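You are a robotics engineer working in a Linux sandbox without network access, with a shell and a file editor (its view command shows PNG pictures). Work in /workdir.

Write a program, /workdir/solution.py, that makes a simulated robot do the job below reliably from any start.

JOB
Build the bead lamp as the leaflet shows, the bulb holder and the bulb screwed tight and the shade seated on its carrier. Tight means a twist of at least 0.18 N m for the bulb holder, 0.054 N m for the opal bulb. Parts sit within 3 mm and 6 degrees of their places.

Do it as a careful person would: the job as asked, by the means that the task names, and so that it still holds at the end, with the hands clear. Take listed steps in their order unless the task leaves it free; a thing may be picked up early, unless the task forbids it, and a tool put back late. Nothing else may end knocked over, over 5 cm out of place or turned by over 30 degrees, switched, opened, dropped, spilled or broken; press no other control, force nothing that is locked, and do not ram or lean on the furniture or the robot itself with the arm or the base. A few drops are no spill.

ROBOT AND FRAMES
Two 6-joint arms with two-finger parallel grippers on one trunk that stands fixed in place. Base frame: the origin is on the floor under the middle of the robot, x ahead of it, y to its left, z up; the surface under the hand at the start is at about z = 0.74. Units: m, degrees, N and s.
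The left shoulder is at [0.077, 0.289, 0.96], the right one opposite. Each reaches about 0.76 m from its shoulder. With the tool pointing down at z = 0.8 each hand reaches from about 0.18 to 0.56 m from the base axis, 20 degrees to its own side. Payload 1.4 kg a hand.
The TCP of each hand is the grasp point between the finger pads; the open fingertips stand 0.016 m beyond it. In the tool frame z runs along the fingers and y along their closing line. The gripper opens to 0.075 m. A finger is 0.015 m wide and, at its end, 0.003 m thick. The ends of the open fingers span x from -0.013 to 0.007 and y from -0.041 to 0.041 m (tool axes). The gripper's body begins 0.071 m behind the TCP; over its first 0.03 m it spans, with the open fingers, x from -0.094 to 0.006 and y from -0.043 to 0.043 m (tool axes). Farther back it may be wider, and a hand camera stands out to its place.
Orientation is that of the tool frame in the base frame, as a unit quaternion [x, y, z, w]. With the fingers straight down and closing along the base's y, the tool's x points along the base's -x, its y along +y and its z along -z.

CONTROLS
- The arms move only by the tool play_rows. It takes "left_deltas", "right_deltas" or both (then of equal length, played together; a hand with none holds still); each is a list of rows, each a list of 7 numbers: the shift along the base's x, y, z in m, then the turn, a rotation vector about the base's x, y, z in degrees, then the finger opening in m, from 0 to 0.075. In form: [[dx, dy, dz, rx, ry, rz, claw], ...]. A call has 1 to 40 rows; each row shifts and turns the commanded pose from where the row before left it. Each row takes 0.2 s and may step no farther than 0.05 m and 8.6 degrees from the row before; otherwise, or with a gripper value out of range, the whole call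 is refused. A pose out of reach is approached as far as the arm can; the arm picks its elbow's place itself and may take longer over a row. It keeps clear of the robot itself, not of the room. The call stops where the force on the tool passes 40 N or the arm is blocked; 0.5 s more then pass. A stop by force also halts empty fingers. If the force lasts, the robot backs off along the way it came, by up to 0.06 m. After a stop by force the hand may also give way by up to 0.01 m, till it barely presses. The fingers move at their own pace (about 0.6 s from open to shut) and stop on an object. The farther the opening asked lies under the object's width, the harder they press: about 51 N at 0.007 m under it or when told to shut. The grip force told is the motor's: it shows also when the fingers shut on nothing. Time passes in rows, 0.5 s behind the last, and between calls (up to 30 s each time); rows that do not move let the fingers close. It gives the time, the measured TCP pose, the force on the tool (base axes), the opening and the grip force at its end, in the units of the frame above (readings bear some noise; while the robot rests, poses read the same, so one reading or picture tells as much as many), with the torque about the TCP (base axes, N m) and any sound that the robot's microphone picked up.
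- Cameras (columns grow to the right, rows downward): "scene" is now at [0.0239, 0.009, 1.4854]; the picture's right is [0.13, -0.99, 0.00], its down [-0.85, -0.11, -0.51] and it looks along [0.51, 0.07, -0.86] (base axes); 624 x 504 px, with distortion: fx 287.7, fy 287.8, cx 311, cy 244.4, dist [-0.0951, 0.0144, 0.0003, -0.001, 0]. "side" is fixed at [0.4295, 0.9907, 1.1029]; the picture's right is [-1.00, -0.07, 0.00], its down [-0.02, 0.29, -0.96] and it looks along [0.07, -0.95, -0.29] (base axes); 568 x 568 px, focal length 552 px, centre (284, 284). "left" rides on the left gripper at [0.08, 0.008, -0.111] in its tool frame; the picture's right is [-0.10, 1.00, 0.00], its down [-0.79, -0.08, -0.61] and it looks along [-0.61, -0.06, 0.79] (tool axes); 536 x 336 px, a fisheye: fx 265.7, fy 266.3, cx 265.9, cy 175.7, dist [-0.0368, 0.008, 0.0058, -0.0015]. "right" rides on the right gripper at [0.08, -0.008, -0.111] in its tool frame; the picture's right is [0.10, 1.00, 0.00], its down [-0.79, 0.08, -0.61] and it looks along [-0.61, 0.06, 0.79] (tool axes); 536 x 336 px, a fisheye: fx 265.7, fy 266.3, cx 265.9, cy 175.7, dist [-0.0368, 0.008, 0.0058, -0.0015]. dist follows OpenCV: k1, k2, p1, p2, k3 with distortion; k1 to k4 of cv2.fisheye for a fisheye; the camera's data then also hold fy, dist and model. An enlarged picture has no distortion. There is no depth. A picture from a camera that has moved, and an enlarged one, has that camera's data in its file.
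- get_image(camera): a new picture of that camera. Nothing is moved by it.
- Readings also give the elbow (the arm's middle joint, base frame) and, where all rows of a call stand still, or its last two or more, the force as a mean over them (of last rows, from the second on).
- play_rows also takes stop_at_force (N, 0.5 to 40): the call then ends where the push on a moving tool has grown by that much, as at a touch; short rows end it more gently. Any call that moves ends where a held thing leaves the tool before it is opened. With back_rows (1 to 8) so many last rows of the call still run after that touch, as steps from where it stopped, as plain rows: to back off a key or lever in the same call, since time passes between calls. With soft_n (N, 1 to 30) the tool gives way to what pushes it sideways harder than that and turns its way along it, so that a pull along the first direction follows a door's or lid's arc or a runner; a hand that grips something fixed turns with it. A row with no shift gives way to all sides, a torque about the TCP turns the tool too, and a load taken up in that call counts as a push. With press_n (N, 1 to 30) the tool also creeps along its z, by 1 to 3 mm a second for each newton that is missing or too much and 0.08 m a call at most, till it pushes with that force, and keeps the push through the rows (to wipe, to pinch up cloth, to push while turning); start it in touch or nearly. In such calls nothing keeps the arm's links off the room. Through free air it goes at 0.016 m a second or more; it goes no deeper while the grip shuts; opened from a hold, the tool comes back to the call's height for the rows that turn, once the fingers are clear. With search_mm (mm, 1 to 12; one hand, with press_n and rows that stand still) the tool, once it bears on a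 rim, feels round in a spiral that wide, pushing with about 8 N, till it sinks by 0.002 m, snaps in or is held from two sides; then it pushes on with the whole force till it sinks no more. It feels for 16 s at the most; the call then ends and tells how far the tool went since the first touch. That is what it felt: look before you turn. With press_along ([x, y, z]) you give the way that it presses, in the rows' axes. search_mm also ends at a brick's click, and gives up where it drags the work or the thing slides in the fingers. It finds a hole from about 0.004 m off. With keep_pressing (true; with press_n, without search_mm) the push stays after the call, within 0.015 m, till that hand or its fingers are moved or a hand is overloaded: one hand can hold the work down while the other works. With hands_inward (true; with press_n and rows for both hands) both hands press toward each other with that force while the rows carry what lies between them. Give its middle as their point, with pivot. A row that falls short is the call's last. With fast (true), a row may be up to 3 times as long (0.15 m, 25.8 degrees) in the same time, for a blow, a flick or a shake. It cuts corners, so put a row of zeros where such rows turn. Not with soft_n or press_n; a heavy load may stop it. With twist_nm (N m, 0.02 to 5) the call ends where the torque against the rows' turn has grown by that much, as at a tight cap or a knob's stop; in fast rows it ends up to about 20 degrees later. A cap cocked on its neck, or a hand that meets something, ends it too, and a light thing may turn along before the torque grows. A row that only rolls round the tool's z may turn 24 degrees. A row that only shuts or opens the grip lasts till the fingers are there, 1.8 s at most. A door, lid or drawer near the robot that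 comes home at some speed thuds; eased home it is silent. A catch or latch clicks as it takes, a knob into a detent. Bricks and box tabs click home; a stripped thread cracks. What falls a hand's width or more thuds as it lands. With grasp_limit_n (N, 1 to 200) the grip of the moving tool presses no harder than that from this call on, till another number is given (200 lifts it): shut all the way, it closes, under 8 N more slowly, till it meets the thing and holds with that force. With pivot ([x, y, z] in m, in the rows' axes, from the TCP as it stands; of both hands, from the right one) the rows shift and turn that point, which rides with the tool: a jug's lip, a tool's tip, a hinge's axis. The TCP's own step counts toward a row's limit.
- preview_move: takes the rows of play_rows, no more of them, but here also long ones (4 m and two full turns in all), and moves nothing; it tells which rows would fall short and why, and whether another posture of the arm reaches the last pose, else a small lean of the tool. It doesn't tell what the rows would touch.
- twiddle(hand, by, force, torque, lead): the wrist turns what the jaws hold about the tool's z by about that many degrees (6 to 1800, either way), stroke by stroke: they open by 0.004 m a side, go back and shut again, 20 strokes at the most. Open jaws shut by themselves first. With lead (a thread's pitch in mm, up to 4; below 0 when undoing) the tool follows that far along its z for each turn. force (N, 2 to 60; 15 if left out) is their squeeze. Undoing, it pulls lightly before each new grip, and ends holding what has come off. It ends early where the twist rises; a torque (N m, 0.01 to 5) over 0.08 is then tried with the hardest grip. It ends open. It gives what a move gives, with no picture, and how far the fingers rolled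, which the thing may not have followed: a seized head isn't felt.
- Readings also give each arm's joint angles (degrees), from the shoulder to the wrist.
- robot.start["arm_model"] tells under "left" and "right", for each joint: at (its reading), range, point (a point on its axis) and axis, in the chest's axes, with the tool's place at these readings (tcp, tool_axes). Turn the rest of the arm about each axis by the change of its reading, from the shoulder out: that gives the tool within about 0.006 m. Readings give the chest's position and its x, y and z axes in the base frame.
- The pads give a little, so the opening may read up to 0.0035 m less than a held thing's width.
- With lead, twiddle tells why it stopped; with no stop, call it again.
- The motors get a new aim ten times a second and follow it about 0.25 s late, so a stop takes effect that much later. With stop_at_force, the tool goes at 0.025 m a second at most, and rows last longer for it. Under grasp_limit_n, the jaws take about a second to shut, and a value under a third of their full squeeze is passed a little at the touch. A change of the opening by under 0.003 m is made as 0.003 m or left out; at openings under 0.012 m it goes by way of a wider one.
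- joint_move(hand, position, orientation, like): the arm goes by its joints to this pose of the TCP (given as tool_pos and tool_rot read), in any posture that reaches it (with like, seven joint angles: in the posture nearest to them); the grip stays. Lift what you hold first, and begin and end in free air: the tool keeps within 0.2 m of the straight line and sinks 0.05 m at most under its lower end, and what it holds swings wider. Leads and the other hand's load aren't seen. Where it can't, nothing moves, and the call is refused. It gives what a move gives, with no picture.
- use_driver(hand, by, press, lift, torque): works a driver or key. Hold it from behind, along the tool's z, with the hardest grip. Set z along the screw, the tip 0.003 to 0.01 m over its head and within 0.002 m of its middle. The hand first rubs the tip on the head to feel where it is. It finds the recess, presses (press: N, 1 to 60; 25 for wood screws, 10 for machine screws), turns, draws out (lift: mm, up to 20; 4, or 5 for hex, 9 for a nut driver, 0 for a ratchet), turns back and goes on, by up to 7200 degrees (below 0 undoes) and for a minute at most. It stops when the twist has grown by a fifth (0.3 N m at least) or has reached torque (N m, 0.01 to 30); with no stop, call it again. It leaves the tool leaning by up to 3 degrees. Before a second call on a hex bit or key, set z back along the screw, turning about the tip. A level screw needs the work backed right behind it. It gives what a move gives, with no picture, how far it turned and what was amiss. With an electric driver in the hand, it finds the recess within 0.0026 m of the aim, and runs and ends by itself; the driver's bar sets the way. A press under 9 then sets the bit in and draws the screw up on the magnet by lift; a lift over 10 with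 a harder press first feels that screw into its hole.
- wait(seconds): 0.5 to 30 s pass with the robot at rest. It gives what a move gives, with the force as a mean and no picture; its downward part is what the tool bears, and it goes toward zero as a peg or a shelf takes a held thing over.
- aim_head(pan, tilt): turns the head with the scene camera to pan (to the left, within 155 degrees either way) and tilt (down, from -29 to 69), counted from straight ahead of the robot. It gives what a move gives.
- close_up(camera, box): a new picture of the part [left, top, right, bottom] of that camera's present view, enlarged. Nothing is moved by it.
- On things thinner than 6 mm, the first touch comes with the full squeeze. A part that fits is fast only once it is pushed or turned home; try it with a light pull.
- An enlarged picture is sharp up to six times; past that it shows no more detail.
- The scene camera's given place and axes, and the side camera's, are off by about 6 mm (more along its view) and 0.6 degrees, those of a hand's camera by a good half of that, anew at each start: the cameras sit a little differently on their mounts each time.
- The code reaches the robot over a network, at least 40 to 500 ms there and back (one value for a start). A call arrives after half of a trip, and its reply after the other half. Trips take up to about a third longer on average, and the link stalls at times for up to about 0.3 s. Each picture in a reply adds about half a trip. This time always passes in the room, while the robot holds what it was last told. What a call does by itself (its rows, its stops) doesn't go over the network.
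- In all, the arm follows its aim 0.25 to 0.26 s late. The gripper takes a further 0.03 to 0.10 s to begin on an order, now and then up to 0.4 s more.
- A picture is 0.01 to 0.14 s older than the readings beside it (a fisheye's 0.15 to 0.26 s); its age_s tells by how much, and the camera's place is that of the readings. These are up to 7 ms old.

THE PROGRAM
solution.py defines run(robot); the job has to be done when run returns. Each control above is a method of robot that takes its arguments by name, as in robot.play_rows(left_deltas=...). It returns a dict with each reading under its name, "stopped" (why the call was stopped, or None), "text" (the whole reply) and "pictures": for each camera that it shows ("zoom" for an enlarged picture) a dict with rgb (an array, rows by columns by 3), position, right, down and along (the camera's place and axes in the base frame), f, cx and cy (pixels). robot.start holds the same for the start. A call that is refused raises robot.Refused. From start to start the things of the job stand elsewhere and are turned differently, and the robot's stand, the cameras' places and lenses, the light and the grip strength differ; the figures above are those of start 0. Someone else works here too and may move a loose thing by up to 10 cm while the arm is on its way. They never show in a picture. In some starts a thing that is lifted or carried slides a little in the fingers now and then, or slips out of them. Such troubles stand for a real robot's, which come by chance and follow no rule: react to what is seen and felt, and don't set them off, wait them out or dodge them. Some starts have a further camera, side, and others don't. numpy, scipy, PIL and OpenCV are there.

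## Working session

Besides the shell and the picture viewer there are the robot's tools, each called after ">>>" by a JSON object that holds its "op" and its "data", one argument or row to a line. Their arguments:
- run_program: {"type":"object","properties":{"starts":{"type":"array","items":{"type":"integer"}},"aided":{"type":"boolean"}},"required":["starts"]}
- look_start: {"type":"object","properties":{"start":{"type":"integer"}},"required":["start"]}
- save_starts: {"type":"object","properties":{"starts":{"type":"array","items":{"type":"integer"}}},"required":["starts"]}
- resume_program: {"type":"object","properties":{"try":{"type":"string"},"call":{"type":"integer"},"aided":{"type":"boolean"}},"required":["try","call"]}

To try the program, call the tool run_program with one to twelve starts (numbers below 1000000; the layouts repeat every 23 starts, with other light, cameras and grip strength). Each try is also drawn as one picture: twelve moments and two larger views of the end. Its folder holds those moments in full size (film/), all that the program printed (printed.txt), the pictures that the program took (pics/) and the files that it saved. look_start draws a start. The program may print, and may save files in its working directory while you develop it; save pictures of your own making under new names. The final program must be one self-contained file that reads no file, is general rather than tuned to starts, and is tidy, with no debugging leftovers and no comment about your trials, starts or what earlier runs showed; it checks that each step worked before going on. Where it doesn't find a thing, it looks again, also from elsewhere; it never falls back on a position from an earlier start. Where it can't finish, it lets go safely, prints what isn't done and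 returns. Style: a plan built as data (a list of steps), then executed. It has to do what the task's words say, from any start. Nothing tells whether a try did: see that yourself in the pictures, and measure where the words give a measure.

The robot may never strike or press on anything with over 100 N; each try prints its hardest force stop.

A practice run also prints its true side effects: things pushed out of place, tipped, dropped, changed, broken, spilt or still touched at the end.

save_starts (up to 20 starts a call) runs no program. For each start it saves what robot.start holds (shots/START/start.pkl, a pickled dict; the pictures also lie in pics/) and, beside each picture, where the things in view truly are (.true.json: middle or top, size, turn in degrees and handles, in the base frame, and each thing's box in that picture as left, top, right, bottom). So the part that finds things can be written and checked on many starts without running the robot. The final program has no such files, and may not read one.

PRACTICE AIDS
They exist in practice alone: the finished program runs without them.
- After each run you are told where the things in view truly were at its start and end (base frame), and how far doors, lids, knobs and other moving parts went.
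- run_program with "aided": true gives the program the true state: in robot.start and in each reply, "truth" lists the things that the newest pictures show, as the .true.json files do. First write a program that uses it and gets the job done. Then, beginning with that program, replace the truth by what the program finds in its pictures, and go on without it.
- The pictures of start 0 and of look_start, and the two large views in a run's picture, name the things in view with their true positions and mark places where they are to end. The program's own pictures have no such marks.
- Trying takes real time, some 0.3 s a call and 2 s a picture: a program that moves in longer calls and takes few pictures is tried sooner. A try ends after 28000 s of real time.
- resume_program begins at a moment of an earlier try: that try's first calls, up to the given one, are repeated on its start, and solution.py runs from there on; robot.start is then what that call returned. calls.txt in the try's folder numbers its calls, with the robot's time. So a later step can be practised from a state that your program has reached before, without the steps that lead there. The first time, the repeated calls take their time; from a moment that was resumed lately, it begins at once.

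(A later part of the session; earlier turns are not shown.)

```bash
cd /workdir; cat src/f_room.py src/g_look.py
```

```text
from e_arm import *

READY = np.radians([0, -15, -15, 80, 0, 0])
PARKED = {"left": np.radians([55, -15, 22, 80, 0, 0]), "right": np.radians([-40, -15, 22, 80, 0, 0])}


def hand_balls(opening):
    """Balls (x, y, z, radius) in tool axes that cover a hand with the room it should keep."""
    finger = [(-5, 1, 15.5, 2.5), (2.5, 1, 15.5, 2.5), (-11.5, 1.5, 12, 2.5), (5.5, 1.5, 12, 2.5), (-3, 2, 4, 3),
              (-19, 2.5, 0, 4), (5, 3, -2, 4.5), (-28, 3, -14, 5), (-11, 4, -14, 6), (3, 5, -17, 7), (-38, 3, -28, 6),
              (-19, 6, -32, 8), (1, 8, -34, 9), (-50, 4, -46, 8), (-26, 9, -50, 11), (0, 13, -52, 12),
              (-60, 6, -63, 9), (-32, 13, -64, 12), (-2, 17, -66, 13)]
    balls = [(x, side * (500 * opening + y), z, r) for x, y, z, r in finger for side in (1, -1)]
    balls += [(x, y, -82, 16) for x in np.linspace(-83, -4, 5) for y in np.linspace(-34, 34, 4)]
    balls += [(x, y, -72, 5) for x in (-93, 5) for y in (-42, -14, 14, 42)]
    balls += [(-44, y, -105, 40) for y in (-25, 25)] + [(-44, 0, -135, 45), (-44, 0, -170, 52)]
    balls += [(x, 0, -122, 19) for x in (10, 35, 60)] + [(89, y, -122, 24) for y in (-9, 9)]
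    return np.array(balls) / 1000


def arm_balls(arm, q, opening):
    """Centres and radii of the balls that cover an arm in each of these postures."""
    T, points, _ = chain(q)
    hand = hand_balls(opening)
    links = [points[:, i] + t * (points[:, i + 1] - points[:, i])
             for i, t in ((1, 0.7), (2, 0), (2, 0.25), (2, 0.5), (2, 0.75), (3, 0), (3, 0.5))]
    centres = np.concatenate([apply(T @ arm.model.tool, hand[:, :3]), np.stack(links, 1)], 1)
    return apply(arm.model.base, centres), np.r_[hand[:, 3], [0.055] * len(links)]


class Room:
    """What stands where, and the arms' ways through it."""

    def __init__(self, robot):
        self.robot = robot
        self.arms = [Arm(robot, side) for side in ("right", "left")]
        self.things, self.lamp = {}, []
        self.fixtures = [Thing("platform", [prism([(-200, 600), (165, 600), (165, 895), (-200, 895)], -420, 420, None)])]
        self.front, self.head = 0.3, None
        self.random = np.random.default_rng(0)

    def other(self, arm):
        return self.arms[arm is self.arms[0]]

    def standing(self):
        """The things that no hand holds."""
        return [t for t in self.things.values() if all(t is not arm.held for arm in self.arms)]

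    def clearance(self, arm, q, opening, load=None, things=None, floor=0.0):
        """The free room (m) round an arm in each posture. A load is a thing with its pose in tool axes.

        The table counts as that much farther off as floor says."""
        centres, radii = arm_balls(arm, q, opening)
        if load is not None:
            thing, grip = load
            centres = np.concatenate([centres, apply(arm.model.forward(q) @ grip, thing.dots)], 1)
            radii = np.r_[radii, np.zeros(len(thing.dots))]
        points = centres.reshape(-1, 3)
        free = np.minimum(points[:, 2] - TABLE + floor, 0.72 - np.abs(points[:, 1] - 0.07))
        low, high = points.min(0) - 0.1, points.max(0) + 0.1
        for thing in (self.standing() if things is None else things) + self.fixtures:
            if (thing.centre + thing.radius > low).all() and (thing.centre - thing.radius < high).all():
                free = np.minimum(free, thing.distance(points, 0.1))
        return (free.reshape(len(q), -1) - radii).min(1)

    def apart(self, arm, q, posture=None):
        """How far an arm in each posture stays from the other arm, as it stands or in the given posture."""
        other = self.other(arm)
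        mine, a = arm_balls(arm, q, arm.opening)
        theirs, b = arm_balls(other, (other.q if posture is None else posture)[None], other.opening)
        mine, a, theirs, b = mine[:, a > 0.011], a[a > 0.011], theirs[0, b > 0.011], b[b > 0.011]
        return (np.linalg.norm(mine[:, :, None] - theirs, axis=3) - a[:, None] - b).min((1, 2))

    def raised(self, arm, q, rise):
        T = arm.model.forward(q)
        out = (T[:3, 3] - arm.origin[:3, 3]) * [1, 1, 0]
        pull = np.clip(np.linalg.norm(out) - 0.38, -rise / 3, rise / 2)
        return np.clip(arm.solve(shifted(T, rise * UP - pull * unit(out)))[0], LOWEST + 0.06, HIGHEST - 0.06)

    def ways(self, arm, start, goal):
        """Lists of postures by way of which an arm might go, the simplest first."""
        yield [start, goal]
        for rise in (0.05, 0.1, 0.16, 0.24):
            a, b = self.raised(arm, start, rise), self.raised(arm, goal, rise)
            yield [start, self.raised(arm, (start + goal) / 2, rise), goal]
            yield [start, a, goal]
            yield [start, b, goal]
            yield [start, a, b, goal]
        a, b = (np.r_[q[0], READY[1:4], q[4:]] for q in (start, goal))
        yield [start, a, b, goal]
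        for _ in range(60):
            via = [self.raised(arm, q, self.random.uniform(0, 0.25)) + self.random.normal(0, 0.2, 6) for q in (start, goal)]
            yield [start, *np.clip(via, LOWEST + 0.06, HIGHEST - 0.06), goal]

    def route(self, arm, goal, upright=False):
        """A clear path of postures from where an arm is to the goal."""
        load = None if arm.held is None else (arm.held, arm.grip)
        best, best_score = None, -1.0
        for way in self.ways(arm, arm.q, goal):
            path = np.vstack([np.linspace(a, b, int(np.abs(b - a).max() / 0.05) + 2) for a, b in zip(way, way[1:])])
            T = arm.model.forward(path)
            free = np.minimum(self.clearance(arm, path, arm.opening, load), self.apart(arm, path) - 0.02)
            ends = [min(0.7 * free[k], free[k] - 0.003) + 0.2 * np.linalg.norm(T[:, :3, 3] - T[k, :3, 3], axis=1)
                    for k in (0, -1)]
            score = (free - np.minimum(np.minimum(*ends), 0.028)).min()
            if upright:
                score = min(score, ((T @ arm.grip)[:, 2, 2].min() - 0.975) / 4)
            if score > best_score and free.min() > min(0.004, free[0] - 0.003, free[-1] - 0.003):
                best, best_score = path, score
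            if best_score >= 0:
                break
        if best is None:
            raise Trouble("the %s arm has no clear way" % arm.side)
        return best

    def travel(self, arm, goal, pace=1.0, upright=False):
        """Take an arm to a posture, round whatever is in its way."""
        stopped = arm.follow(self.route(arm, goal, upright), pace)
        if stopped:
            raise Trouble("the %s arm was stopped on its way: %s" % (arm.side, stopped))

    def park(self, arm):
        if np.abs(arm.q - PARKED[arm.side]).max() > 0.15:
            self.travel(arm, PARKED[arm.side])
from f_room import *


def table_tone(view, room, hiding):
    """The table's own tones in a picture, or None where too little of it shows."""
    x, y = np.meshgrid(np.arange(room.front + 0.02, 0.85, 0.015), np.arange(-0.47, 0.66, 0.015))
    P = np.c_[x.ravel(), y.ravel(), np.full(x.size, TABLE)]
    P = P[view.inside(view.project(P), 8) & (apply(inv(view.T), P)[:, 2] > 0.04)]
    for thing in hiding:
        P = P[~thing.hides(view.T[:3, 3], P, 0.006)]
    if len(P) < 25:
        return None
    tones = np.log(sample(view.image, view.project(P))) @ TONES
    return np.median(tones[tones[:, 0] > np.percentile(tones[:, 0], 75) - 0.45], 0).astype(np.float32)


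def zoom_of(robot, view, box):
    """A new, enlarged picture of a part of a view."""
    zoom = View(robot.close_up(camera=view.name, box=[int(v) for v in box])["pictures"]["zoom"], view.name)
    zoom.T = view.T.copy()
    u, v = np.meshgrid(np.linspace(8, zoom.width - 8, 30), np.linspace(8, zoom.height - 8, 30))
    here = np.c_[u.ravel(), v.ravel()]
    there = view.pixels(np.c_[(here - zoom.centre) / zoom.focal, np.ones(len(here))])
    both = view.inside(there, 2)
    change = np.log(sample(zoom.image, here[both]) / sample(view.image, there[both])) @ TONES
    zoom.table = (view.table + np.median(change, 0)).astype(np.float32)
    return zoom


def enlarge(robot, view, points):
    """An enlarged picture of that part of a view which shows the points, or None if it shows none."""
    uv = view.project(points)
    size = np.array([view.width, view.height])
    low, high = np.clip(uv.min(0), 0, size), np.clip(uv.max(0), 0, size)
    if (high - low).min() < 2:
        return None
    half = np.minimum(max(0.58 * (high - low).max(), 0.09 * view.width), size / 2)
    middle = np.clip((low + high) / 2, half, size - half)
    return zoom_of(robot, view, np.r_[middle - half, middle + half])


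def resting(members, doubt):
    """The freedom of things on the table whose place is known within doubt (m)."""
    thing = members[0]
    turn = min(12.0, math.degrees(doubt / 0.025)) if len(members) == 1 else 0.3
    if abs(thing.axis[2]) > 0.98:
        return Free(members, thing.T[:3, 3], spread([doubt, doubt, 0.0002], [0.03, 0.03, turn]))
    return Free(members, thing.centre, spread([doubt, doubt, 0.0006], [0.7, 0.7, turn]))


def fitted(thing):
    """The freedom of a part on the lamp against the foot."""
    turn = math.degrees(thing.doubt / 0.025)
    tilt = turn if thing.name in ("holder", "bulb", "shade") else turn / 8
    side = thing.doubt if thing.name == "shade" else 0.0003
    return Free([thing], thing.T[:3, 3], spread([side, side, thing.doubt - 0.0007], [tilt, tilt, turn]))


def gripped(thing, T, slip):
    """The freedom of a thing that may have slipped so far (m) in the fingers of a tool at T."""
    turns = np.array([12, 12, 12] if thing.name == "bulb" else [2.5, 10, 2.5]) * (slip + 0.0003) / 0.004
    return Free([thing], T[:3, 3], spread(np.multiply([1, 0.3, 1], slip + 0.0003), turns, T[:3, :3]))


class Eye:
    """New pictures from an arm's camera, with how the arm stood. close gives points to be enlarged."""

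    def __init__(self, room, arm, close=None):
        self.arm, self.hand, self.state = arm, arm.hand, (arm.motors, arm.sense)
        view = View(room.robot.get_image(camera=arm.side)["pictures"][arm.side], arm.side)
        view.T = arm.T @ arm.mount
        tone = table_tone(view, room, list(room.things.values()) + room.fixtures[1:] + [a.hand for a in room.arms])
        view.table = arm.tone = tone if tone is not None else view.table if arm.tone is None else arm.tone
        zoom = None if close is None else enlarge(room.robot, view, close)
        self.views = [view] if zoom is None else [view, zoom]
        self.prior, self.free = arm.model.doubt(*self.state), None

    def find_mount(self):
        """Measure how the camera sits against its own open fingers."""
        view = self.views[0]
        free = Free([view], view.T[:3, 3], spread(0.002, 0.2))
        if fit([(view, self.hand)], [free], search=0.008, reaches=(0.003, 0.002, 0.001))[0][0] > 0.35:
            self.arm.mount = inv(self.hand.T) @ view.T
        view.T = self.hand.T @ self.arm.mount

    def learn(self):
        """Correct the arm and its grip by where the pictures were found to be taken from."""
        if self.free is not None:
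            self.arm.model.learn(*self.state, self.hand.T, self.free.cov)
        if self.arm.held is not None:
            self.arm.grip = inv(self.hand.T) @ self.arm.held.T


def match(room, eyes, slip=0.0):
    """Move the cameras and the things in view till their outlines lie on the pictures' edges.

    slip (m) is how far a held thing may have moved in the fingers. Gives for each thing
    in view the share of its outline that was seen where it is now taken to be."""
    views = [view for eye in eyes for view in eye.views]
    hands = [eye.hand for eye in eyes] + [arm.hand for arm in room.arms if all(arm is not e.arm for e in eyes)]
    everything = list(room.things.values()) + hands + room.fixtures[1:]
    pairs = [(v, t) for v in views for t in room.things.values() if len(outline(v, t, everything)[0]) >= 10]
    before = [(member, member.T) for member in views + everything]
    shares = {}
    for _ in range(3):
        for member, T in before:
            member.T = T
        seen, frees = {thing for _, thing in pairs}, []
        doubts = [thing.doubt for thing in seen] + [slip]
        for eye in eyes:
            held = [] if eye.arm.held is None else [eye.arm.held]
            eye.free = Free(eye.views + [eye.hand] + held, eye.hand.T[:3, 3], eye.prior)
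            frees += [eye.free] + [gripped(thing, eye.hand.T, slip) for thing in held]
            doubts.append(math.sqrt(np.trace(eye.prior[:3, :3]) + 0.04 * np.trace(eye.prior[3:, 3:])))
        if not pairs:
            break
        lamp = [thing for thing in room.standing() if thing in room.lamp]
        frees += [resting([thing], thing.doubt) for thing in room.standing() if thing in seen and thing not in lamp]
        if seen.intersection(lamp):
            frees += [resting(lamp, lamp[0].doubt)] + [fitted(thing) for thing in lamp[1:] if thing in seen]
        search = min(2.5 * max(doubts), 0.04) if max(doubts) > 0.0028 else 0.0
        reaches = (0.008, 0.004, 0.002, 0.001) if search > 0.02 else (0.004, 0.002, 0.001, 0.0006)
        result = dict(zip(pairs, fit(pairs, frees, everything, search, reaches)))
        for thing in seen:
            met = np.array([value for pair, value in result.items() if pair[1] is thing])
            shares[thing] = float(met[:, 0] @ met[:, 1] / max(1, met[:, 1].sum()))
        kept = [pair for pair in pairs if shares[pair[1]] > 0.4]
        if len(kept) == len(pairs):
            break
        pairs = kept
    return shares, everything


def swings(T, point, axes, span, step):
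    """Pose T turned about a point by up to span degrees about each of the axes."""
    turns = itertools.product(np.radians(np.arange(-span, span + 1, step)), repeat=len(axes))
    R = rot(np.array(list(turns)) @ np.array(axes))
    return pose(R, point - R @ point) @ T


def guesses(room, thing):
    """Other poses that a thing may have, from slipping in the fingers or turning where it rests."""
    for arm in room.arms:
        if thing is arm.held:
            y = arm.T[:3, 1]
            if thing.name == "bulb":
                across = unit(np.cross(y, thing.axis))
                return swings(thing.T, thing.at(0.0475), [across, np.cross(across, thing.axis)], 32, 8)
            return swings(thing.T, arm.T[:3, 3], [y], 36, 6)
    if thing.name == "carrier":
        return swings(thing.T, thing.at(0), [UP], 45, 3)
    if abs(thing.axis[2]) < 0.9:
        return swings(thing.T, thing.at(0.0475) if thing.name == "bulb" else thing.centre, [UP], 48, 6)
    return thing.T[None]


def look(room, arms, sought=None, close=None, slip=0.0):
    """Look through the arms' cameras and correct the arms, what they hold and the things in view.

    The sought thing is tried in other poses too. Gives the shares as match does."""
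    eyes = [Eye(room, arm, close) for arm in arms]
    shares, everything = match(room, eyes, slip)
    if sought is not None and shares.get(sought, 1.0) < (0.93 if sought.name == "bulb" else 0.65):
        first = [(member, member.T) for member in everything + [v for eye in eyes for v in eye.views]]
        views = [eye.views[-1] for eye in eyes]
        sought.T = ranked(views, sought, guesses(room, sought), everything, 0.012)[0]
        sought.doubt = 0.006
        again = match(room, eyes, max(slip, 0.005))[0]
        if again.get(sought, 0.0) > shares[sought]:
            shares = again
        else:
            for member, T in first:
                member.T = T
    for eye in eyes:
        eye.learn()
    for thing, share in shares.items():
        if share > 0.6 and min(np.linalg.norm(thing.centre - eye.views[0].T[:3, 3]) for eye in eyes) < 0.35:
            thing.doubt = 0.001
    return shares
```

```bash
cd /workdir; cat src/i_grasp.py src/j_plan.py src/k_skills.py
```

```text
from h_scene import *

# Where a part is gripped: height on its axis, how far that lies beyond the TCP, width (m), force (N).
GRIPS = {
    "foot": (0.135, 0.0, 0.0097, 60),
    "blue": (0.019, 0.001, 0.0576, 25),
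    "cream": (0.0165, 0.003, 0.0516, 25),
    "red": (0.0145, 0.005, 0.0456, 25),
    "green": (0.012, 0.0075, 0.0396, 25),
    "carrier": (0.010, 0.010, 0.026, 30),
    "holder": (0.028, 0.008, 0.0262, 30),
    "bulb": (0.0475, 0.003, 0.0448, 12),
    "shade": (0.126, 0.003, 0.0534, 20),
}
# Heights (m) of a part's lower end over the table: where it meets the lamp,
# the highest at which it may be let go, and where it ends up.
LEVELS = {
    "blue": (0.17, 0.14, 0.022),
    "cream": (0.17, 0.14, 0.06),
    "red": (0.17, 0.14, 0.093),
    "green": (0.17, 0.14, 0.122),
    "carrier": (0.17, 0.148, 0.146),
    "holder": (0.17, 0.165, 0.161),
    "bulb": (0.203, 0.193, 0.187),
    "shade": (0.257, 0.148, 0.1486),
}
SCREWED = ("holder", "bulb")
LEANS = np.radians(np.arange(-135, 136, 3))
SPINS = pose(about(UP, np.radians(np.arange(0, 360, 15))))
BACK = 0.07


def gape(name):
    """How wide the fingers open for a part."""
    return min(OPEN, GRIPS[name][2] + 0.028)


def backed(T, by):
    return T @ pose(p=-by * UP)


def clear_of(pieces, poses, opening):
    """Which of the tool poses, and the way into them, leave the hand clear of the pieces."""
    balls = hand_balls(opening)
    points = apply(np.array([poses, backed(poses, 0.02)]), balls[:, :3])
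    free = Thing("part", pieces).distance(points.reshape(-1, 3)).reshape(points.shape[:-1]) - balls[:, 3]
    return free.min((0, 2)) > 0.001


@cache
def grasps(name):
    """Tool poses in a part's own axes, at all leans against its axis. The bulb's globe can be taken askew too."""
    height, depth, width, _ = GRIPS[name]
    poses = pose(about(Y, -LEANS) @ np.diag([-1.0, 1, -1]), height * UP) @ pose(p=[0.001, 0, -depth])
    if name == "carrier":
        poses = SPINS[3] @ poses
    if name == "bulb":
        ups = about(Y, np.radians([-71, 71]))[..., 2]
        askew = np.vstack([turned(poses[poses[:, :3, 2] @ up < -0.55][::2], about(up, turn), height * UP)
                           for up in ups for turn in np.radians([-54, -36, -18, 18, 36, 54])])
        poses = np.vstack([poses, askew[clear_of(SHAPES[name][1:], askew, width)]])
    return poses[clear_of(SHAPES[name], poses, gape(name))]


def upright(T):
    return abs(T[2, 2]) > 0.9


def alike(name, T):
    """The poses in which a part looks as at T, and in which it can be gripped along its y."""
    if upright(T):
        poses = T @ (SPINS[::6] if name == "carrier" else SPINS)
    else:
        y = unit(np.cross(UP, T[:3, 2]))
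        poses = pose(np.c_[np.cross(y, T[:3, 2]), y, T[:3, 2]], T[:3, 3]) @ SPINS[::12]
    if name in BEADS and not upright(T):
        poses = np.vstack([poses, poses @ pose(about(Y, np.pi), 2 * GRIPS[name][0] * UP)])
    return poses


def effort(room, arm, stages, opening, things, checked):
    """How awkward it is for an arm to pass through each series of tool poses; infinite if it cannot.

    stages has the series along its first axis; the first few (checked) must be clear of the things."""
    shape = stages.shape[1:-2]
    stages = stages.reshape(len(stages), -1, 4, 4)
    cost = np.full(stages.shape[1], np.inf)
    wrists = apply(stages[0], -TOOL[None])[:, 0] - arm.origin[:3, 3]
    near = np.linalg.norm(stages[0, :, :2, 3] - arm.origin[:2, 3], axis=1)
    able = np.flatnonzero((near > 0.17) & (stages[0, :, 2, 2] < 0.1) & (np.linalg.norm(wrists, axis=1) < 0.61))
    if len(able):
        q, spare = arm.solve(stages[:, able])
        keep = (spare.min(0) > 0) & (np.ptp(q, axis=0).max(1) < 1.0)
        able, q, spare = able[keep], q[:, keep], spare.min(0)[keep]
    if len(able):
        centres, radii = arm_balls(arm, q[0], opening)
        keep = (centres[..., 2] - radii).min(1) > TABLE
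        able, q, spare = able[keep], q[:, keep], spare[keep]
    if len(able):
        free = np.min([room.clearance(arm, q[k], opening, things=things, floor=0.012) for k in range(checked)], 0)
        wrist = q[0, :, 4:] ** 2 @ [0.3, 0.15]
        cost[able] = np.where(free > 0.001, wrist + 0.04 / (spare + 0.04) + 150 * np.maximum(0.012 - free, 0)
                              + 10 * np.maximum(0.03 - free, 0) + 0.6 * (1 + stages[0, able, 2, 2]), np.inf)
    return cost.reshape(shape)


def around(room, thing):
    return [other for other in room.standing() if other is not thing]


def table_effort(room, arm, thing, poses, grips):
    """For each grip and each pose of a part on the table: the effort of taking or leaving it there."""
    T = poses[None] @ grips[:, None]
    stages = np.array([T, backed(T, BACK / 2), backed(T, BACK), shifted(T, 0.03 * UP)])
    return effort(room, arm, stages, gape(thing.name), around(room, thing), 3)


def on_lamp(room, height):
    """The poses of a part at a height on the lamp's axis."""
    return pose(p=room.things["foot"].at(height)) @ SPINS


def lamp_effort(room, arm, thing, grips):
    """For each grip and each of a part's poses on the lamp: the effort of putting it there."""
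    meet, leave, _ = LEVELS[thing.name]
    T = on_lamp(room, leave)[None] @ grips[:, None]
    over = shifted(T, (meet - leave + 0.02) * UP)
    stages = np.array([T, backed(T, 0.04), over, (T + over) / 2])
    cost = effort(room, arm, stages, gape(thing.name), around(room, thing), 2)
    if thing.name in SCREWED:
        lean = np.degrees(np.arccos(-T[..., 2, 2].clip(-1, 1)))
        cost += np.where(lean > MOST_LEAN[thing.name], np.inf, lean / 20)
    return cost


MOST_LEAN = {"holder": 10, "bulb": 35}
from i_grasp import *

HANDLING = 3.0


def elbow_room(room, points, things):
    """How far places on the table lie from the things and from the table's edge."""
    free = [thing.distance(points + z * UP, 0.3) for thing in things + room.fixtures[1:] for z in (0.01, 0.15)]
    return np.min(free + [points[:, 0] - room.front + 0.015], 0)


def places(room, step):
    x, y = np.meshgrid(np.arange(room.front + 0.06, 0.56, step), np.arange(-0.44, 0.5, step))
    return np.c_[x.ravel(), y.ravel(), np.full(x.size, TABLE)]


def stops(room, thing):
    """Where a part can be put down on its way: for each stop, the poses that are alike there."""
    points = places(room, 0.02)
    free = elbow_room(room, points, around(room, thing)) - thing.radius
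    shifts = []
    for aim in [(0.34, y) for y in (-0.32, -0.16, 0, 0.16, 0.32)] + [(0.44, y) for y in (-0.25, 0, 0.25)]:
        score = np.minimum(free, 0.07) - 0.25 * np.linalg.norm(points[:, :2] - aim, axis=1) - (free < 0.012)
        for shift in shifts:
            score -= np.linalg.norm(points[:, :2] - shift[:2], axis=1) < 0.06
        if score.max() > -0.5:
            shifts.append(points[score.argmax()] * [1, 1, 0])
    tilts = {"holder": (0, 90), "bulb": (71,)}.get(thing.name, (0,))
    poses = np.vstack([rests(thing.name, tilt, 30) for tilt in tilts])
    return [alike(thing.name, shifted(T, shift)) for shift in shifts for T in poses]


def stop_efforts(room, arm, thing, nodes, grips):
    """The least effort for each grip at each of the stops."""
    cost = table_effort(room, arm, thing, np.vstack(nodes), grips)
    return np.minimum.reduceat(cost, np.cumsum([0] + [len(node) for node in nodes[:-1]]), axis=1)


class Way:
    """The cheapest way of a part to its goal, with stops on the table for a change of grip or hand.

    goal(arm, grips) gives the effort at the goal for each grip and each of the poses there."""

    def __init__(self, room, thing, goal):
        self.room, self.thing, self.goal = room, thing, goal
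        self.grips = grasps(thing.name)
        self.ends = np.array([goal(arm, self.grips).min(1) for arm in room.arms])
        self.nodes, self.rest = [], np.zeros(0)

    def add_stops(self):
        """Work out the stops and the effort that remains from each."""
        self.nodes = stops(self.room, self.thing)
        if not self.nodes:
            return
        efforts = np.array([stop_efforts(self.room, arm, self.thing, self.nodes, self.grips) for arm in self.room.arms])
        for _ in range(4):
            self.rest = (efforts + self.ends[..., None]).min((0, 1)) + HANDLING
            self.ends = np.minimum(self.ends, (efforts + self.rest).min(2))

    def start(self, penalty=0.0):
        """The arm and the tool's pose, in the part's axes, to take the part with, and the whole effort."""
        poses = alike(self.thing.name, self.thing.T)
        here = np.array([table_effort(self.room, arm, self.thing, poses, self.grips) for arm in self.room.arms]) + penalty
        if (here.min(2) + self.ends).min() > here.min() + HANDLING + 1.5:
            self.add_stops()
        cost = here + self.ends[..., None]
        side, grip, spin = np.unravel_index(cost.argmin(), cost.shape)
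        if not np.isfinite(cost.min()):
            raise Trouble("no hand can get the %s to its place" % self.thing.name)
        return self.room.arms[side], poses[spin], self.grips[grip], cost.min()

    def onward(self, arm):
        """The pose at which the arm should put the part down, or None if it can take it to its goal."""
        grip = inv(arm.grip)[None]
        direct = self.goal(arm, grip).min()
        if direct > HANDLING + 3 and not self.nodes:
            self.add_stops()
        if self.nodes:
            cost = table_effort(self.room, arm, self.thing, np.vstack(self.nodes), grip)[0]
            cost += np.repeat(self.rest, [len(node) for node in self.nodes])
            if cost.min() < direct:
                return np.vstack(self.nodes)[cost.argmin()]
        if not np.isfinite(direct):
            raise Trouble("the %s lies badly in the fingers" % self.thing.name)
        return None


def watch_posture(room, arm, point, postures):
    """A posture from which an arm's camera sees a point from the side while the other arm passes the postures."""
    other = room.other(arm)
    bearing, rise, apart, lean = (a.ravel() for a in np.meshgrid(
        np.radians(np.arange(0, 360, 15)), np.radians([12, 22, 32]), [0.22, 0.26, 0.31], np.radians([10, 22, 34, 46])))
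    R = about(UP, bearing) @ about(Y, -lean) @ np.diag([-1.0, 1, -1])
    rays = (about(UP, bearing) @ about(Y, rise))[..., 0]
    T = pose(R, point - apart[:, None] * rays - R @ arm.mount[:3, 3])
    cost = effort(room, arm, T[None], OPEN, room.standing(), 1)
    able = np.flatnonzero(np.isfinite(cost))
    if not len(able):
        return None
    T, rays, q = T[able], rays[able], arm.solve(T[able])[0]
    seen = apply(inv(T @ arm.mount), point[None])[:, 0]
    below = np.degrees(np.arctan2(seen[:, 1], seen[:, 2]))
    theirs = (other.model.forward(postures[0]) @ other.mount)[:3, 3] - point
    across = np.abs(np.cross(unit(rays * [1, 1, 0]), unit(theirs * [1, 1, 0]))[:, 2])
    free = np.min([room.apart(arm, q, posture) for posture in postures] + [room.clearance(arm, q, OPEN) + 0.01], 0)
    cost = cost[able] + 4 * (1 - across) + 12 * apart[able] + rise[able] + 0.2 * np.maximum(np.abs(below + 4) - 14, 0)
    cost += np.where(free < 0.03, np.inf, 60 * np.maximum(0.06 - free, 0)) + 0.3 * np.abs(q - arm.q).max(1)
    hand = Thing("hand", finger_pieces(other.opening), other.model.forward(postures[0]))
    for i in np.argsort(cost)[:40]:
        eye = (T[i] @ arm.mount)[:3, 3]
        front = point - 0.02 * rays[i] - [[0, 0, 0], [0, 0, 0.02]]
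        hiding = [hand] + [thing for thing in room.standing() if thing not in room.lamp]
        if np.isfinite(cost[i]) and not any(thing.hides(eye, front, 0.002).any() for thing in hiding):
            return q[i]
    return None
from j_plan import *


def surround(thing, grow=1.6):
    return thing.centre + grow * (apply(thing.T, thing.dots) - thing.centre)


def straightened(thing, axis, point):
    """A thing's pose with its lower end at the point and its axis turned, the least it can, to this one."""
    return pose(turn_onto(thing.axis, axis) @ thing.T[:3, :3], point)


def see_held(room, arms, slip, close=None):
    """Measure how the first arm holds its part. Gives the shares of all things in view."""
    thing = arms[0].held
    if close is None and thing.radius < 0.06:
        close = surround(thing)
    for slip in (slip, 0.012):
        shares = look(room, arms, thing, close, slip)
        if shares.get(thing, 0.0) > 0.45:
            return shares
    raise Trouble("the %s doesn't show in the fingers" % thing.name)


def take(room, arm, thing, P, G):
    """Take a part, whose pose is P, with the tool at G in its axes. False if it turns out to lie elsewhere."""
    _, _, width, force = GRIPS[thing.name]
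    room.park(room.other(arm))
    thing.T, arm.claw = P, OPEN
    room.travel(arm, arm.solve(backed(P @ G, BACK))[0])
    for back, thing.doubt in ((0.03, 0.006), (0.0, 0.002)):
        close = surround(thing) if not upright(P) else None
        if look(room, [arm], thing, close).get(thing, 0.0) < 0.5:
            raise Trouble("the %s is not where it was" % thing.name)
        if np.linalg.norm(gap(P, thing.T) * [1, 1, 1, 0.06, 0.06, 0.06]) > 0.015:
            return False
        arm.claw = gape(thing.name)
        arm.move(backed(thing.T @ G, back), 0.5 if back else 0.3, free=bool(back), rest=2 if back else 1)
    arm.settle(thing.T @ G, 0.0012)
    arm.set_claw(0.0, force)
    if not width - 0.006 < arm.opening < width + 0.004:
        raise Trouble("the fingers missed the %s" % thing.name)
    T = arm.T
    thing.T = shifted(thing.T, T[:3, 1] * ((T[:3, 3] - thing.at(GRIPS[thing.name][0])) @ T[:3, 1]))
    arm.held, arm.grip, arm.width = thing, inv(T) @ thing.T, arm.opening
    if thing.name == "foot":
        arm.move(T, push=9 * UP, free=False)
    arm.move(shifted(T, 0.04 * UP), 0.4, rest=2)
    see_held(room, [arm], 0.003)
    return True


def let_go(arm, back=0.04):
    thing, arm.held = arm.held, None
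    arm.set_claw(gape(thing.name))
    arm.move(backed(arm.T, back), rest=2, push=np.zeros(3))


def put_down(room, arm, P):
    """Put the held part on the table at pose P."""
    thing = arm.held
    heavy = thing.name == "foot"
    room.travel(arm, arm.solve(shifted(P @ inv(arm.grip), 0.035 * UP))[0], 0.5 if heavy else 1.0, heavy)
    see_held(room, [arm], 0.003)
    P = straightened(thing, P[:3, 2], P[:3, 3])
    T = P @ inv(arm.grip)
    arm.move(shifted(T, 0.006 * UP), 0.3)
    if heavy:
        arm.bias *= 0
    else:
        arm.settle(shifted(T, 0.006 * UP), 0.0015)
    arm.move(shifted(T, (0.0 if heavy else -0.002) * UP), 0.15, push=np.zeros(3), free=False)
    let_go(arm)
    thing.T, thing.doubt = P, 0.006
    close = surround(thing) if not upright(P) else None
    if look(room, [arm], thing, close).get(thing, 0.0) < 0.5:
        raise Trouble("the %s did not stay where it was put" % thing.name)


def fetch(room, thing, goal):
    """Get a part into a hand that can take it to its goal, by way of stops on the table. Gives that arm."""
    for _ in range(7):
        way = Way(room, thing, goal)
        arm, P, G, _ = way.start()
        if take(room, arm, thing, P, G):
            stop = way.onward(arm)
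            if stop is None:
                return arm
            put_down(room, arm, stop)
    raise Trouble("the %s can't be got into a fitting grip" % thing.name)


def tool_over_lamp(room, arm, height):
    """The tool's pose that holds its part upright on the lamp's axis at a height."""
    return straightened(arm.held, UP, room.things["foot"].at(height)) @ inv(arm.grip)


def see_over_lamp(room, arms, slip):
    """Measure the held part against the lamp."""
    thing, foot = arms[0].held, room.things["foot"]
    meet = LEVELS[thing.name][0]
    close = np.vstack([thing.at(z) + np.array([[x, y, 0] for x in (-1, 1) for y in (-1, 1)]) * min(thing.radius, 0.04)
                       for z in (0, 0.06 if thing.name == "bulb" else 0.04)] + [foot.at(meet - 0.06)])
    shares = see_held(room, arms, slip, close)
    if max(shares.get(part, 0.0) for part in room.lamp) < 0.55:
        raise Trouble("the lamp is not where it was")


def call_watcher(room, arm, postures, height):
    """Have the other arm's camera watch the lamp from the side, if it can. Gives the arms that look."""
    other = room.other(arm)
    q = watch_posture(room, other, room.things["foot"].at(height), postures)
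    if q is None:
        return [arm]
    other.claw = OPEN
    room.travel(other, q)
    return [arm, other]


def hover(room, arm, watched):
    """Bring the held part over the lamp. Gives the arms that look."""
    thing, foot = arm.held, room.things["foot"]
    meet, leave, _ = LEVELS[thing.name]
    cost = lamp_effort(room, arm, thing, inv(arm.grip)[None])[0]
    T = on_lamp(room, meet + 0.025)[cost.argmin()] @ inv(arm.grip)
    room.travel(arm, arm.solve(T)[0])
    postures = arm.solve(np.array([shifted(T, -dz * UP) for dz in (0.02, 0.0, meet + 0.025 - leave)]))[0]
    arms = call_watcher(room, arm, postures, meet) if watched else [arm]
    foot.doubt = 0.005
    see_over_lamp(room, arms, 0.003)
    arm.move(tool_over_lamp(room, arm, meet + 0.01), 0.3, rest=2)
    see_over_lamp(room, arms, 0.001)
    return arms
```

```bash
cd /workdir; cat src/h_scene.py; cat exp/dev.py exp/e5.py
```

```text
from g_look import *


def scene_view(robot):
    """One sharp picture of the table, put together from enlarged parts of the head camera's view."""
    whole = View(robot.get_image(camera="scene")["pictures"]["scene"])
    region = np.array([[x, y, z] for x in (0.14, 0.84) for y in (-0.6, 0.72) for z in (TABLE, TABLE + 0.13)])
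    uv = whole.project(region)
    size = [whole.width, whole.height]
    low, high = np.clip(uv.min(0), 0, size), np.clip(uv.max(0), 0, size)
    counts = np.ceil((high - low) / np.multiply(size, 0.36)).astype(int)
    zooms = []
    for cell in itertools.product(*map(range, counts)):
        box = np.r_[low + (high - low) * cell / counts - 6, low + (high - low) * np.add(cell, 1) / counts + 6]
        zooms.append(zoom_of(robot, whole, np.clip(box, 0, size + size)))
    focal = 850.0
    corners = np.array([(np.array([[0, 0], [z.width, z.height]]) - z.centre) / z.f for z in zooms]) * focal
    centre = -corners[:, 0].min(0)
    shape = tuple(int(v) for v in corners[:, 1].max(0) + centre)
    total, weight = np.zeros(shape[::-1] + (3,), np.float32), np.full(shape[::-1], 1e-6, np.float32)
    for zoom in zooms:
        k = focal / zoom.f
        M = np.c_[k * np.eye(2), centre - k * zoom.centre]
        ramps = [np.minimum(np.arange(n), np.arange(n)[::-1]).clip(0, 20) for n in (zoom.height, zoom.width)]
        share = cv2.warpAffine(np.outer(*ramps).astype(np.float32), M, shape)
        gain = np.exp(-zoom.table @ np.linalg.inv(TONES)).astype(np.float32)
        total += cv2.warpAffine((zoom.rgb + np.float32(12)) * gain, M, shape) * share[..., None]
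        weight += share
    R = whole.T[:3, :3]
    return View(dict(rgb=np.clip(total / weight[..., None] - 12, 0, 255), position=whole.T[:3, 3], right=R[:, 0],
                     down=R[:, 1], along=R[:, 2], f=focal, cx=centre[0] + 0.5, cy=centre[1] + 0.5))


GRID = np.stack(np.meshgrid(np.arange(0.12, 0.96, 0.002), np.arange(-0.6, 0.76, 0.002), indexing="ij"), -1)
# How a thing is spotted: a colour, the height on its axis and the radius (m) of a patch
# of that colour, and the tilts (degrees) at which the thing can rest on the table.
PATCHES = {
    "foot": ("foot", 0.0185, 0.06, [0]),
    "shade": ("rope", 0.03, 0.06, [0, 111.3]),
    "blue": ("blue", 0.019, 0.027, [0, 90]),
    "red": ("red", 0.0145, 0.021, [0, 90]),
    "green": ("green", 0.012, 0.018, [0, 90]),
    "block": ("walnut", 0.016, 0.028, [0]),
    "bulb": ("opal", 0.0475, 0.02, [71, 102]),
    "cream": ("cream", 0.0165, 0.024, [0, 90]),
    "holder": ("black", 0.0275, 0.012, [90, 0, 180]),
    "carrier": ("brass", 0.008, 0.013, [0]),
}


def top_view(view, height):
    """The tones that a view shows on a level plane so far over the table, and where it shows any."""
    P = apply(inv(view.T), np.dstack([GRID, np.full(GRID.shape[:2], TABLE + height)]))
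    uv = view.pixels(P)
    return view.tones(sample(view.image, uv)), view.inside(uv, 2) & (P[..., 2] > 0.04)


def find_front(view):
    """The x of the table's front edge."""
    tones, _ = top_view(view, 0.0)
    wood = (np.abs(tones) < [0.6, 0.1, 0.12]).all(2)[:, np.abs(GRID[0, :, 1] - 0.05) < 0.4].mean(1)
    steps = np.cumsum(np.where(GRID[:, 0, 0] < 0.4, wood - 0.4, 0))
    return GRID[steps.argmin(), 0, 0] + 0.012


def find_leaflet(view):
    """The room that the standing leaflet takes up, as a thing."""
    tones, _ = top_view(view, 0.0)
    paper = (ndimage.uniform_filter(tones[..., 1] + tones[..., 2], 3) < -0.2) & (tones[..., 0] > -0.2)
    paper = ndimage.uniform_filter(paper.astype(float), 5) > 0.4
    paper = ndimage.binary_opening(ndimage.binary_fill_holes(paper & (GRID[..., 0] > 0.35)), np.ones((9, 9)))
    labels, count = ndimage.label(paper)
    sizes = ndimage.sum(paper, labels, range(1, count + 1))
    if count == 0 or sizes.max() < 3000:
        return []
    points = GRID[labels == 1 + sizes.argmax()]
    ways = about(UP, np.radians(np.arange(-40, 41)))[:, :2, :2]
    depths = np.einsum("pi,wi->wp", points, ways[:, :, 0])
    way = ways[np.argmin(np.percentile(depths, 12, axis=1) - np.percentile(depths, 1, axis=1))]
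    local = points @ way
    front = np.percentile(local[:, 0], 1) - 0.008
    low, high = np.percentile(local[local[:, 0] < front + 0.035, 1], [0.5, 99.5])
    piece = prism([(0, 0), (180, 0), (90, 280), (40, 280)], 1000 * low - 10, 1000 * high + 10, None)
    R = np.eye(3)
    R[:2, :2] = way
    return [Thing("leaflet", [piece], pose(R, R[:, 0] * front + TABLE * UP))]


def rests(name, tilt, step=6):
    """Poses of a thing that rests at a tilt with its patch over the origin, one for each heading."""
    R = about(Y, math.radians(tilt))
    lowest = min((piece.points @ R[2]).min() for piece in SHAPES[name])
    T = pose(R, [-R[0, 2] * PATCHES[name][1], 0, TABLE - lowest])
    span = 90 if name in ("carrier", "block") else 1 if tilt % 180 == 0 else 360
    return pose(about(UP, np.radians(np.arange(0, span, step)))) @ T


def patches(room, view, name, hiding):
    """The likeliest places on the table of a thing's patch of colour."""
    colour, height, radius, tilts = PATCHES[name]
    level = apply(rests(name, tilts[0])[0], height * UP)[2]
    tones, shown = top_view(view, level - TABLE)
    reach = int(radius / 0.002 * 1.7)
    x, y = np.mgrid[-reach:reach + 1, -reach:reach + 1] * 0.002 / radius
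    apart, sector = np.hypot(x, y), np.round(np.arctan2(y, x) * 2 / np.pi) % 4
    parts = [apart < 0.9] + [(apart > 1.25) & (apart < 1.7) & (sector == k) for k in range(4)]
    inner, *outer = (np.float32(part / part.sum()) for part in parts)
    contrast = np.array([cv2.filter2D(tones, -1, inner - part) for part in outer])
    contrast = contrast[..., 0].clip(0) if colour in ("cream", "opal") else np.linalg.norm(contrast, axis=3)
    contrast = np.sort(contrast, 0)[:2].mean(0)
    score = cv2.filter2D(likeness(tones, colour), -1, inner) * contrast / (contrast + 0.3)
    score *= shown & (GRID[..., 0] > room.front - 0.01) & (GRID[..., 0] < 0.86)
    peaks = np.flatnonzero((score == ndimage.maximum_filter(score, reach)) & (score > 0.08))
    places = GRID.reshape(-1, 2)[peaks[np.argsort(-score.flat[peaks])]]
    points = np.c_[places, np.full(len(places), level)]
    for thing in hiding:
        points = points[~thing.hides(view.T[:3, 3], points, 0.015 if thing.name == "hand" else -0.001)]
    return points[:5] * [1, 1, 0]


def possible(thing, poses, others):
    """Those of the poses in which a thing is not inside another, and leans on one if its tilt needs that."""
    points = apply(poses, thing.dots).reshape(-1, 3)
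    free = np.min([np.full(len(points), 0.06)] + [t.distance(points) for t in others], 0).reshape(len(poses), -1)
    leans = (poses[:, 2, 2] < 0) & (thing.name == "bulb")
    return poses[(free.min(1) > -0.008) & (~leans | (free[:, thing.dots[:, 2] < 0.017].min(1) < 0.004))]


def refine(view, thing, hiding, search, within=0.001):
    """Fit a thing on the table to a view whose place is known. Gives the share met and the points' number."""
    view = view.cut(apply(thing.T, thing.dots), 60)
    return fit([(view, thing)], [resting([thing], search)], hiding, search, (0.005, 0.004, 2 * within))[0]


def find(room, view, name, pieces=None, within=0.001):
    """Search a view for a thing that stands or lies on the table. Gives it, or None."""
    thing, best, best_share = Thing(name, pieces or SHAPES[name]), None, 0.55
    others = list(room.things.values())
    hiding = others + room.fixtures[1:] + [arm.hand for arm in room.arms]
    rested = np.vstack([rests(name, tilt, 6 if name in ("bulb", "carrier") else 12) for tilt in PATCHES[name][3]])
    search = 0.008 + 0.3 * PATCHES[name][2]
    for place in patches(room, view, name, hiding):
        poses, results = possible(thing, shifted(rested, place), others), []
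        if not len(poses):
            continue
        for thing.T in [poses[0], *ranked([view], thing, poses, hiding, search)[:3]]:
            usual = abs(thing.T[2, 2] - rested[0, 2, 2]) < 0.1
            share, count = refine(view, thing, hiding, search, within)
            results.append(((share - 0.5 + 0.08 * usual) * count if count else -np.inf, share, thing.T))
        _, share, T = max(results, key=lambda result: result[0])
        if share > best_share:
            best, best_share = Thing(name, thing.pieces, T), share + 0.1
        if share > 0.75:
            break
    return best


def first_survey(room, view):
    """Find the table's edge and the leaflet, and correct the head camera's place by the large things' sizes."""
    room.front = find_front(view)
    room.fixtures += find_leaflet(view)
    found = [find(room, view, name, within=0.003) for name in ("foot", "shade", "block", "carrier")]
    found = [thing for thing in found if thing is not None]
    for _ in range(2 if found else 0):
        frees = [Free([view], view.T[:3, 3], spread(0.007, 0.6))] + [resting([thing], 0.05) for thing in found]
        fit([(view, thing) for thing in found], frees, found, reaches=(0.005, 0.003, 0.002))
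    room.head = view.T


def take_stock(room, view):
    """Check in a view that the things are where they were, and search it for those that are not."""
    hands = [arm.hand for arm in room.arms]
    loose = [thing for thing in room.standing() if thing not in room.lamp]
    everything = room.standing() + hands
    for thing in loose:
        T = thing.T
        share, count = refine(view, thing, everything, 0.004)
        if count and share < (0.75 if thing.name == "bulb" else 0.6):
            del room.things[thing.name]
        elif np.linalg.norm(thing.T[:3, 3] - T[:3, 3]) < 0.003 + thing.doubt:
            thing.T = T
    if room.lamp:
        foot = room.lamp[0]
        solid = [thing for thing in room.lamp if thing.name != "carrier"]
        lamp = Thing("foot", [piece.moved(inv(foot.T) @ t.T) for t in solid for piece in t.pieces], foot.T)
        if refine(view, lamp, [t for t in everything if t not in solid and t.name in room.things], 0.008)[0] < 0.5:
            members = {thing.name: room.things.pop(thing.name) for thing in room.lamp}
            lamp = find(room, view, "foot", lamp.pieces) or foot
            room.things.update(members)
        shift = (lamp.T[:3, 3] - foot.T[:3, 3]) * [1, 1, 0]
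        if np.linalg.norm(shift) > 0.004:
            for thing in room.lamp:
                thing.T, foot.doubt = shifted(thing.T, shift), 0.003
    find_missing(room, view)


def find_missing(room, view):
    for name in PATCHES:
        if name not in room.things:
            thing = find(room, view, name)
            if thing is not None:
                room.things[name] = thing


def survey(room):
    """Take the arms out of the head camera's view and find all things that it shows."""
    for arm in room.arms:
        room.park(arm)
    if room.head is None:
        room.robot.aim_head(pan=5, tilt=60)
    view = scene_view(room.robot)
    view.table = table_tone(view, room, room.standing())
    if room.head is None:
        first_survey(room, view)
    view.T = room.head
    take_stock(room, view)
    return view
import pickle as _pk, time as _time
NAMES={'weighted lamp foot':'foot','blue lamp bead':'blue','cream lamp bead':'cream','red lamp bead':'red','green lamp bead':'green','brass shade carrier':'carrier','coiled rope shade':'shade','bulb holder':'holder','opal bulb':'bulb','drilled bulb block':'block'}
np.set_printoptions(precision=2,suppress=True,linewidth=170)
_LOG=open('log.txt','w',buffering=1)
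def log(*a): print(*a,file=_LOG)
MM=np.array([1e3,1e3,1e3,57.3,57.3,57.3])
def draw_view(v,things):
    im=v.rgb[:,:,::-1].copy()
    for t in things:
        for p in outline(v,t,things)[1]: cv2.circle(im,tuple(int(x) for x in (p*16)),14,(0,255,0),-1,cv2.LINE_AA,4)
    return im
class Spy:
    """logs every call"""
    def __init__(s,robot):
        s._r=robot;s.start=robot.start;s.Refused=robot.Refused;s.n=0;s.truth={};s.last=robot.start;s.note(robot.start)
    def note(s,r):
        for t in r.get('truth') or []:
            if t['name'] in NAMES: s.truth[NAMES[t['name']]]=t
    def __getattr__(s,name):
        f=getattr(s._r,name)
        def g(**k):
            r=f(**k);s.n+=1;s.note(r)
            if 't' in r: s.last=r
            if name not in('get_image','close_up'):
                side='left' if 'left_deltas' in k or k.get('hand')=='left' else 'right'
                opts={a:b for a,b in k.items() if 'deltas' not in a}
                extra=[l for l in r['text'].split('\n') if l and not l.startswith(('t:','left_','right_','chest','head pan','left joints','right joints'))]
                log('  #%d t=%.1f %s %s%d'%(s.n,r.get('t',0),name[:4],side[0],len(k.get(side+'_deltas',[]))),opts or '',r.get(side+'_tool_pos'),'F',r.get(side+'_force'),'M',r.get(side+'_moment'),r.get(side+'_opening'),r.get(side+'_gripper_force'),r['stopped'] or '',' | '.join(extra)[:400])
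            return r
        return g
_look,_match=look,match
_count=[0];_last=[None]
def match(room,eyes,*a,**k):
    r=_match(room,eyes,*a,**k);_last[0]=eyes,r[1];return r
def look(room,arms,*a,**k):
    T0=[x.T for x in arms];t0=_time.process_time()
    old={n:t.centre for n,t in room.things.items()};g0=arms[0].grip
    r=_look(room,arms,*a,**k);_count[0]+=1
    log('look%d'%_count[0],' '.join('%s %s'%(x.side[0],(gap(T,x.T)*MM).round(1).tolist()) for x,T in zip(arms,T0)),' '.join('%s%.0f'%(t.name[:3],100*s) for t,s in r.items()),
        'grip %s'%(gap(g0,arms[0].grip)*MM).round(1).tolist() if arms[0].held is not None else '',
        {n[:3]:(1e3*(t.centre-old[n])).round(1).tolist() for n,t in room.things.items() if np.linalg.norm(t.centre-old[n])>0.0012 and t not in room.lamp[1:] and t is not arms[0].held} or '','%.1fs'%(_time.process_time()-t0))
    eyes,ev=_last[0];ims=[draw_view(v,ev) for e in eyes for v in e.views];h=max(i.shape[0] for i in ims)
    cv2.imwrite('look%03d.jpg'%_count[0],np.hstack([np.pad(i,((0,h-i.shape[0]),(0,0),(0,0))) for i in ims]))
    return r
_survey=survey;_sc=[0]
def survey(room):
    t0=_time.process_time();v=_survey(room);_sc[0]+=1
    log('SURVEY',_sc[0],'front %.3f'%room.front,{n:t.centre.round(3).tolist()+[round(angle(t.axis,UP))] for n,t in room.things.items()},'%.1fs'%(_time.process_time()-t0))
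    cv2.imwrite('survey%d.jpg'%_sc[0],draw_view(v,list(room.things.values())))
    if _sc[0]==1 and len(room.robot.truth)>7:
        cv2.imwrite('mosaic.png',v.rgb[:,:,::-1]);T=View(room.robot.start['pictures']['scene']).T
        _pk.dump(({n:t.T for n,t in room.things.items()},room.front,[(t.pieces[0].points,t.T) for t in room.fixtures[1:]]),open('layout.pkl','wb'))
    return v
def save(room,name):
    d=dict(n=room.robot.n,things={n:t.T for n,t in room.things.items()},lamp=[t.name for t in room.lamp],front=room.front,head=room.head,fixtures=[(t.pieces[0].points,t.T) for t in room.fixtures[1:]],
      start={k:v for k,v in room.robot.start.items() if k!='truth'},
      arms=[dict({k:v for k,v in a.__dict__.items() if k not in('robot','model','held')},x=a.model.x,P=a.model.P,held=a.held and a.held.name) for a in room.arms])
    _pk.dump(d,open(name+'.pkl','wb'));log('SAVED',name,room.robot.n)
def restore(robot,run,name):
    robot=Spy(robot);d=_pk.load(open('/workdir/runs/%s/%s.pkl'%(run,name),'rb'));robot.n=d['n']
    robot.start=d.get('start') or _pk.load(open('/workdir/shots/6/start.pkl','rb'));room=Room(robot)
    room.things={n:Thing(n,SHAPES[n],T) for n,T in d['things'].items()};room.lamp=[room.things[n] for n in d['lamp']];room.front=d['front'];room.head=d.get('head')
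    for t in room.things.values(): t.doubt=0.001
    room.fixtures+=[Thing('leaflet',[Piece(p,None)],T) for p,T in d.get('fixtures',[])]
    for a,s in zip(room.arms,d['arms']):
        a.model.x,a.model.P=s.pop('x'),s.pop('P');h=s.pop('held');a.__dict__.update(s);a.held=room.things[h] if h else None
    return room
def lag(arm): return np.degrees(arm.command-arm.motors-arm.bias)
def run(robot):
    watchdog(700)
    room=restore(robot,'013_start6','carrier');R,L=room.arms;robot=room.robot
    try:
        for n in('holder','bulb'): del room.things[n]
        room.park(L);v=scene_view(robot);v.table=table_tone(v,room,room.standing());room.fixtures+=find_leaflet(v)
        th=list(room.things.values());fit([(v,t) for t in th if t.name in('foot','shade','block')],[Free([v],v.T[:3,3],spread(0.007,0.6))],th,0.02,(0.005,0.003,0.002));room.head=v.T
        take_stock(room,v);cv2.imwrite('survey0.jpg',draw_view(v,list(room.things.values())));log(list(room.things))
        t=room.things['holder']
        arm=fetch(room,t,lambda a,g:lamp_effort(room,a,t,g));save(room,'hheld')
        arms=hover(room,arm,True);save(room,'hover')
        for k in range(2):
            T=tool_over_lamp(room,arm,0.173);arm.move(T,0.15,rest=2);arm.settle(T,0.0005,t.at(0));log('align',gap(arm.T,T)*MM)
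            see_over_lamp(room,arms,0.0005);T=tool_over_lamp(room,arm,0.173);log('align',gap(arm.T,T)*MM)
            if np.linalg.norm(gap(t.T,T@arm.grip)[:2])<0.0007: break
        T=tool_over_lamp(room,arm,0.163);arm.move(T,0.08,free=False,rest=2);log('down',gap(t.T,T@arm.grip)*MM,lag(arm))
        see_over_lamp(room,arms,0.001);log('down',gap(t.T,tool_over_lamp(room,arm,0.163)@arm.grip)*MM);save(room,'touch')
    except Trouble as e: print('Trouble',e);log('TROUBLE',e)
    room.robot.get_image(camera='scene')
```

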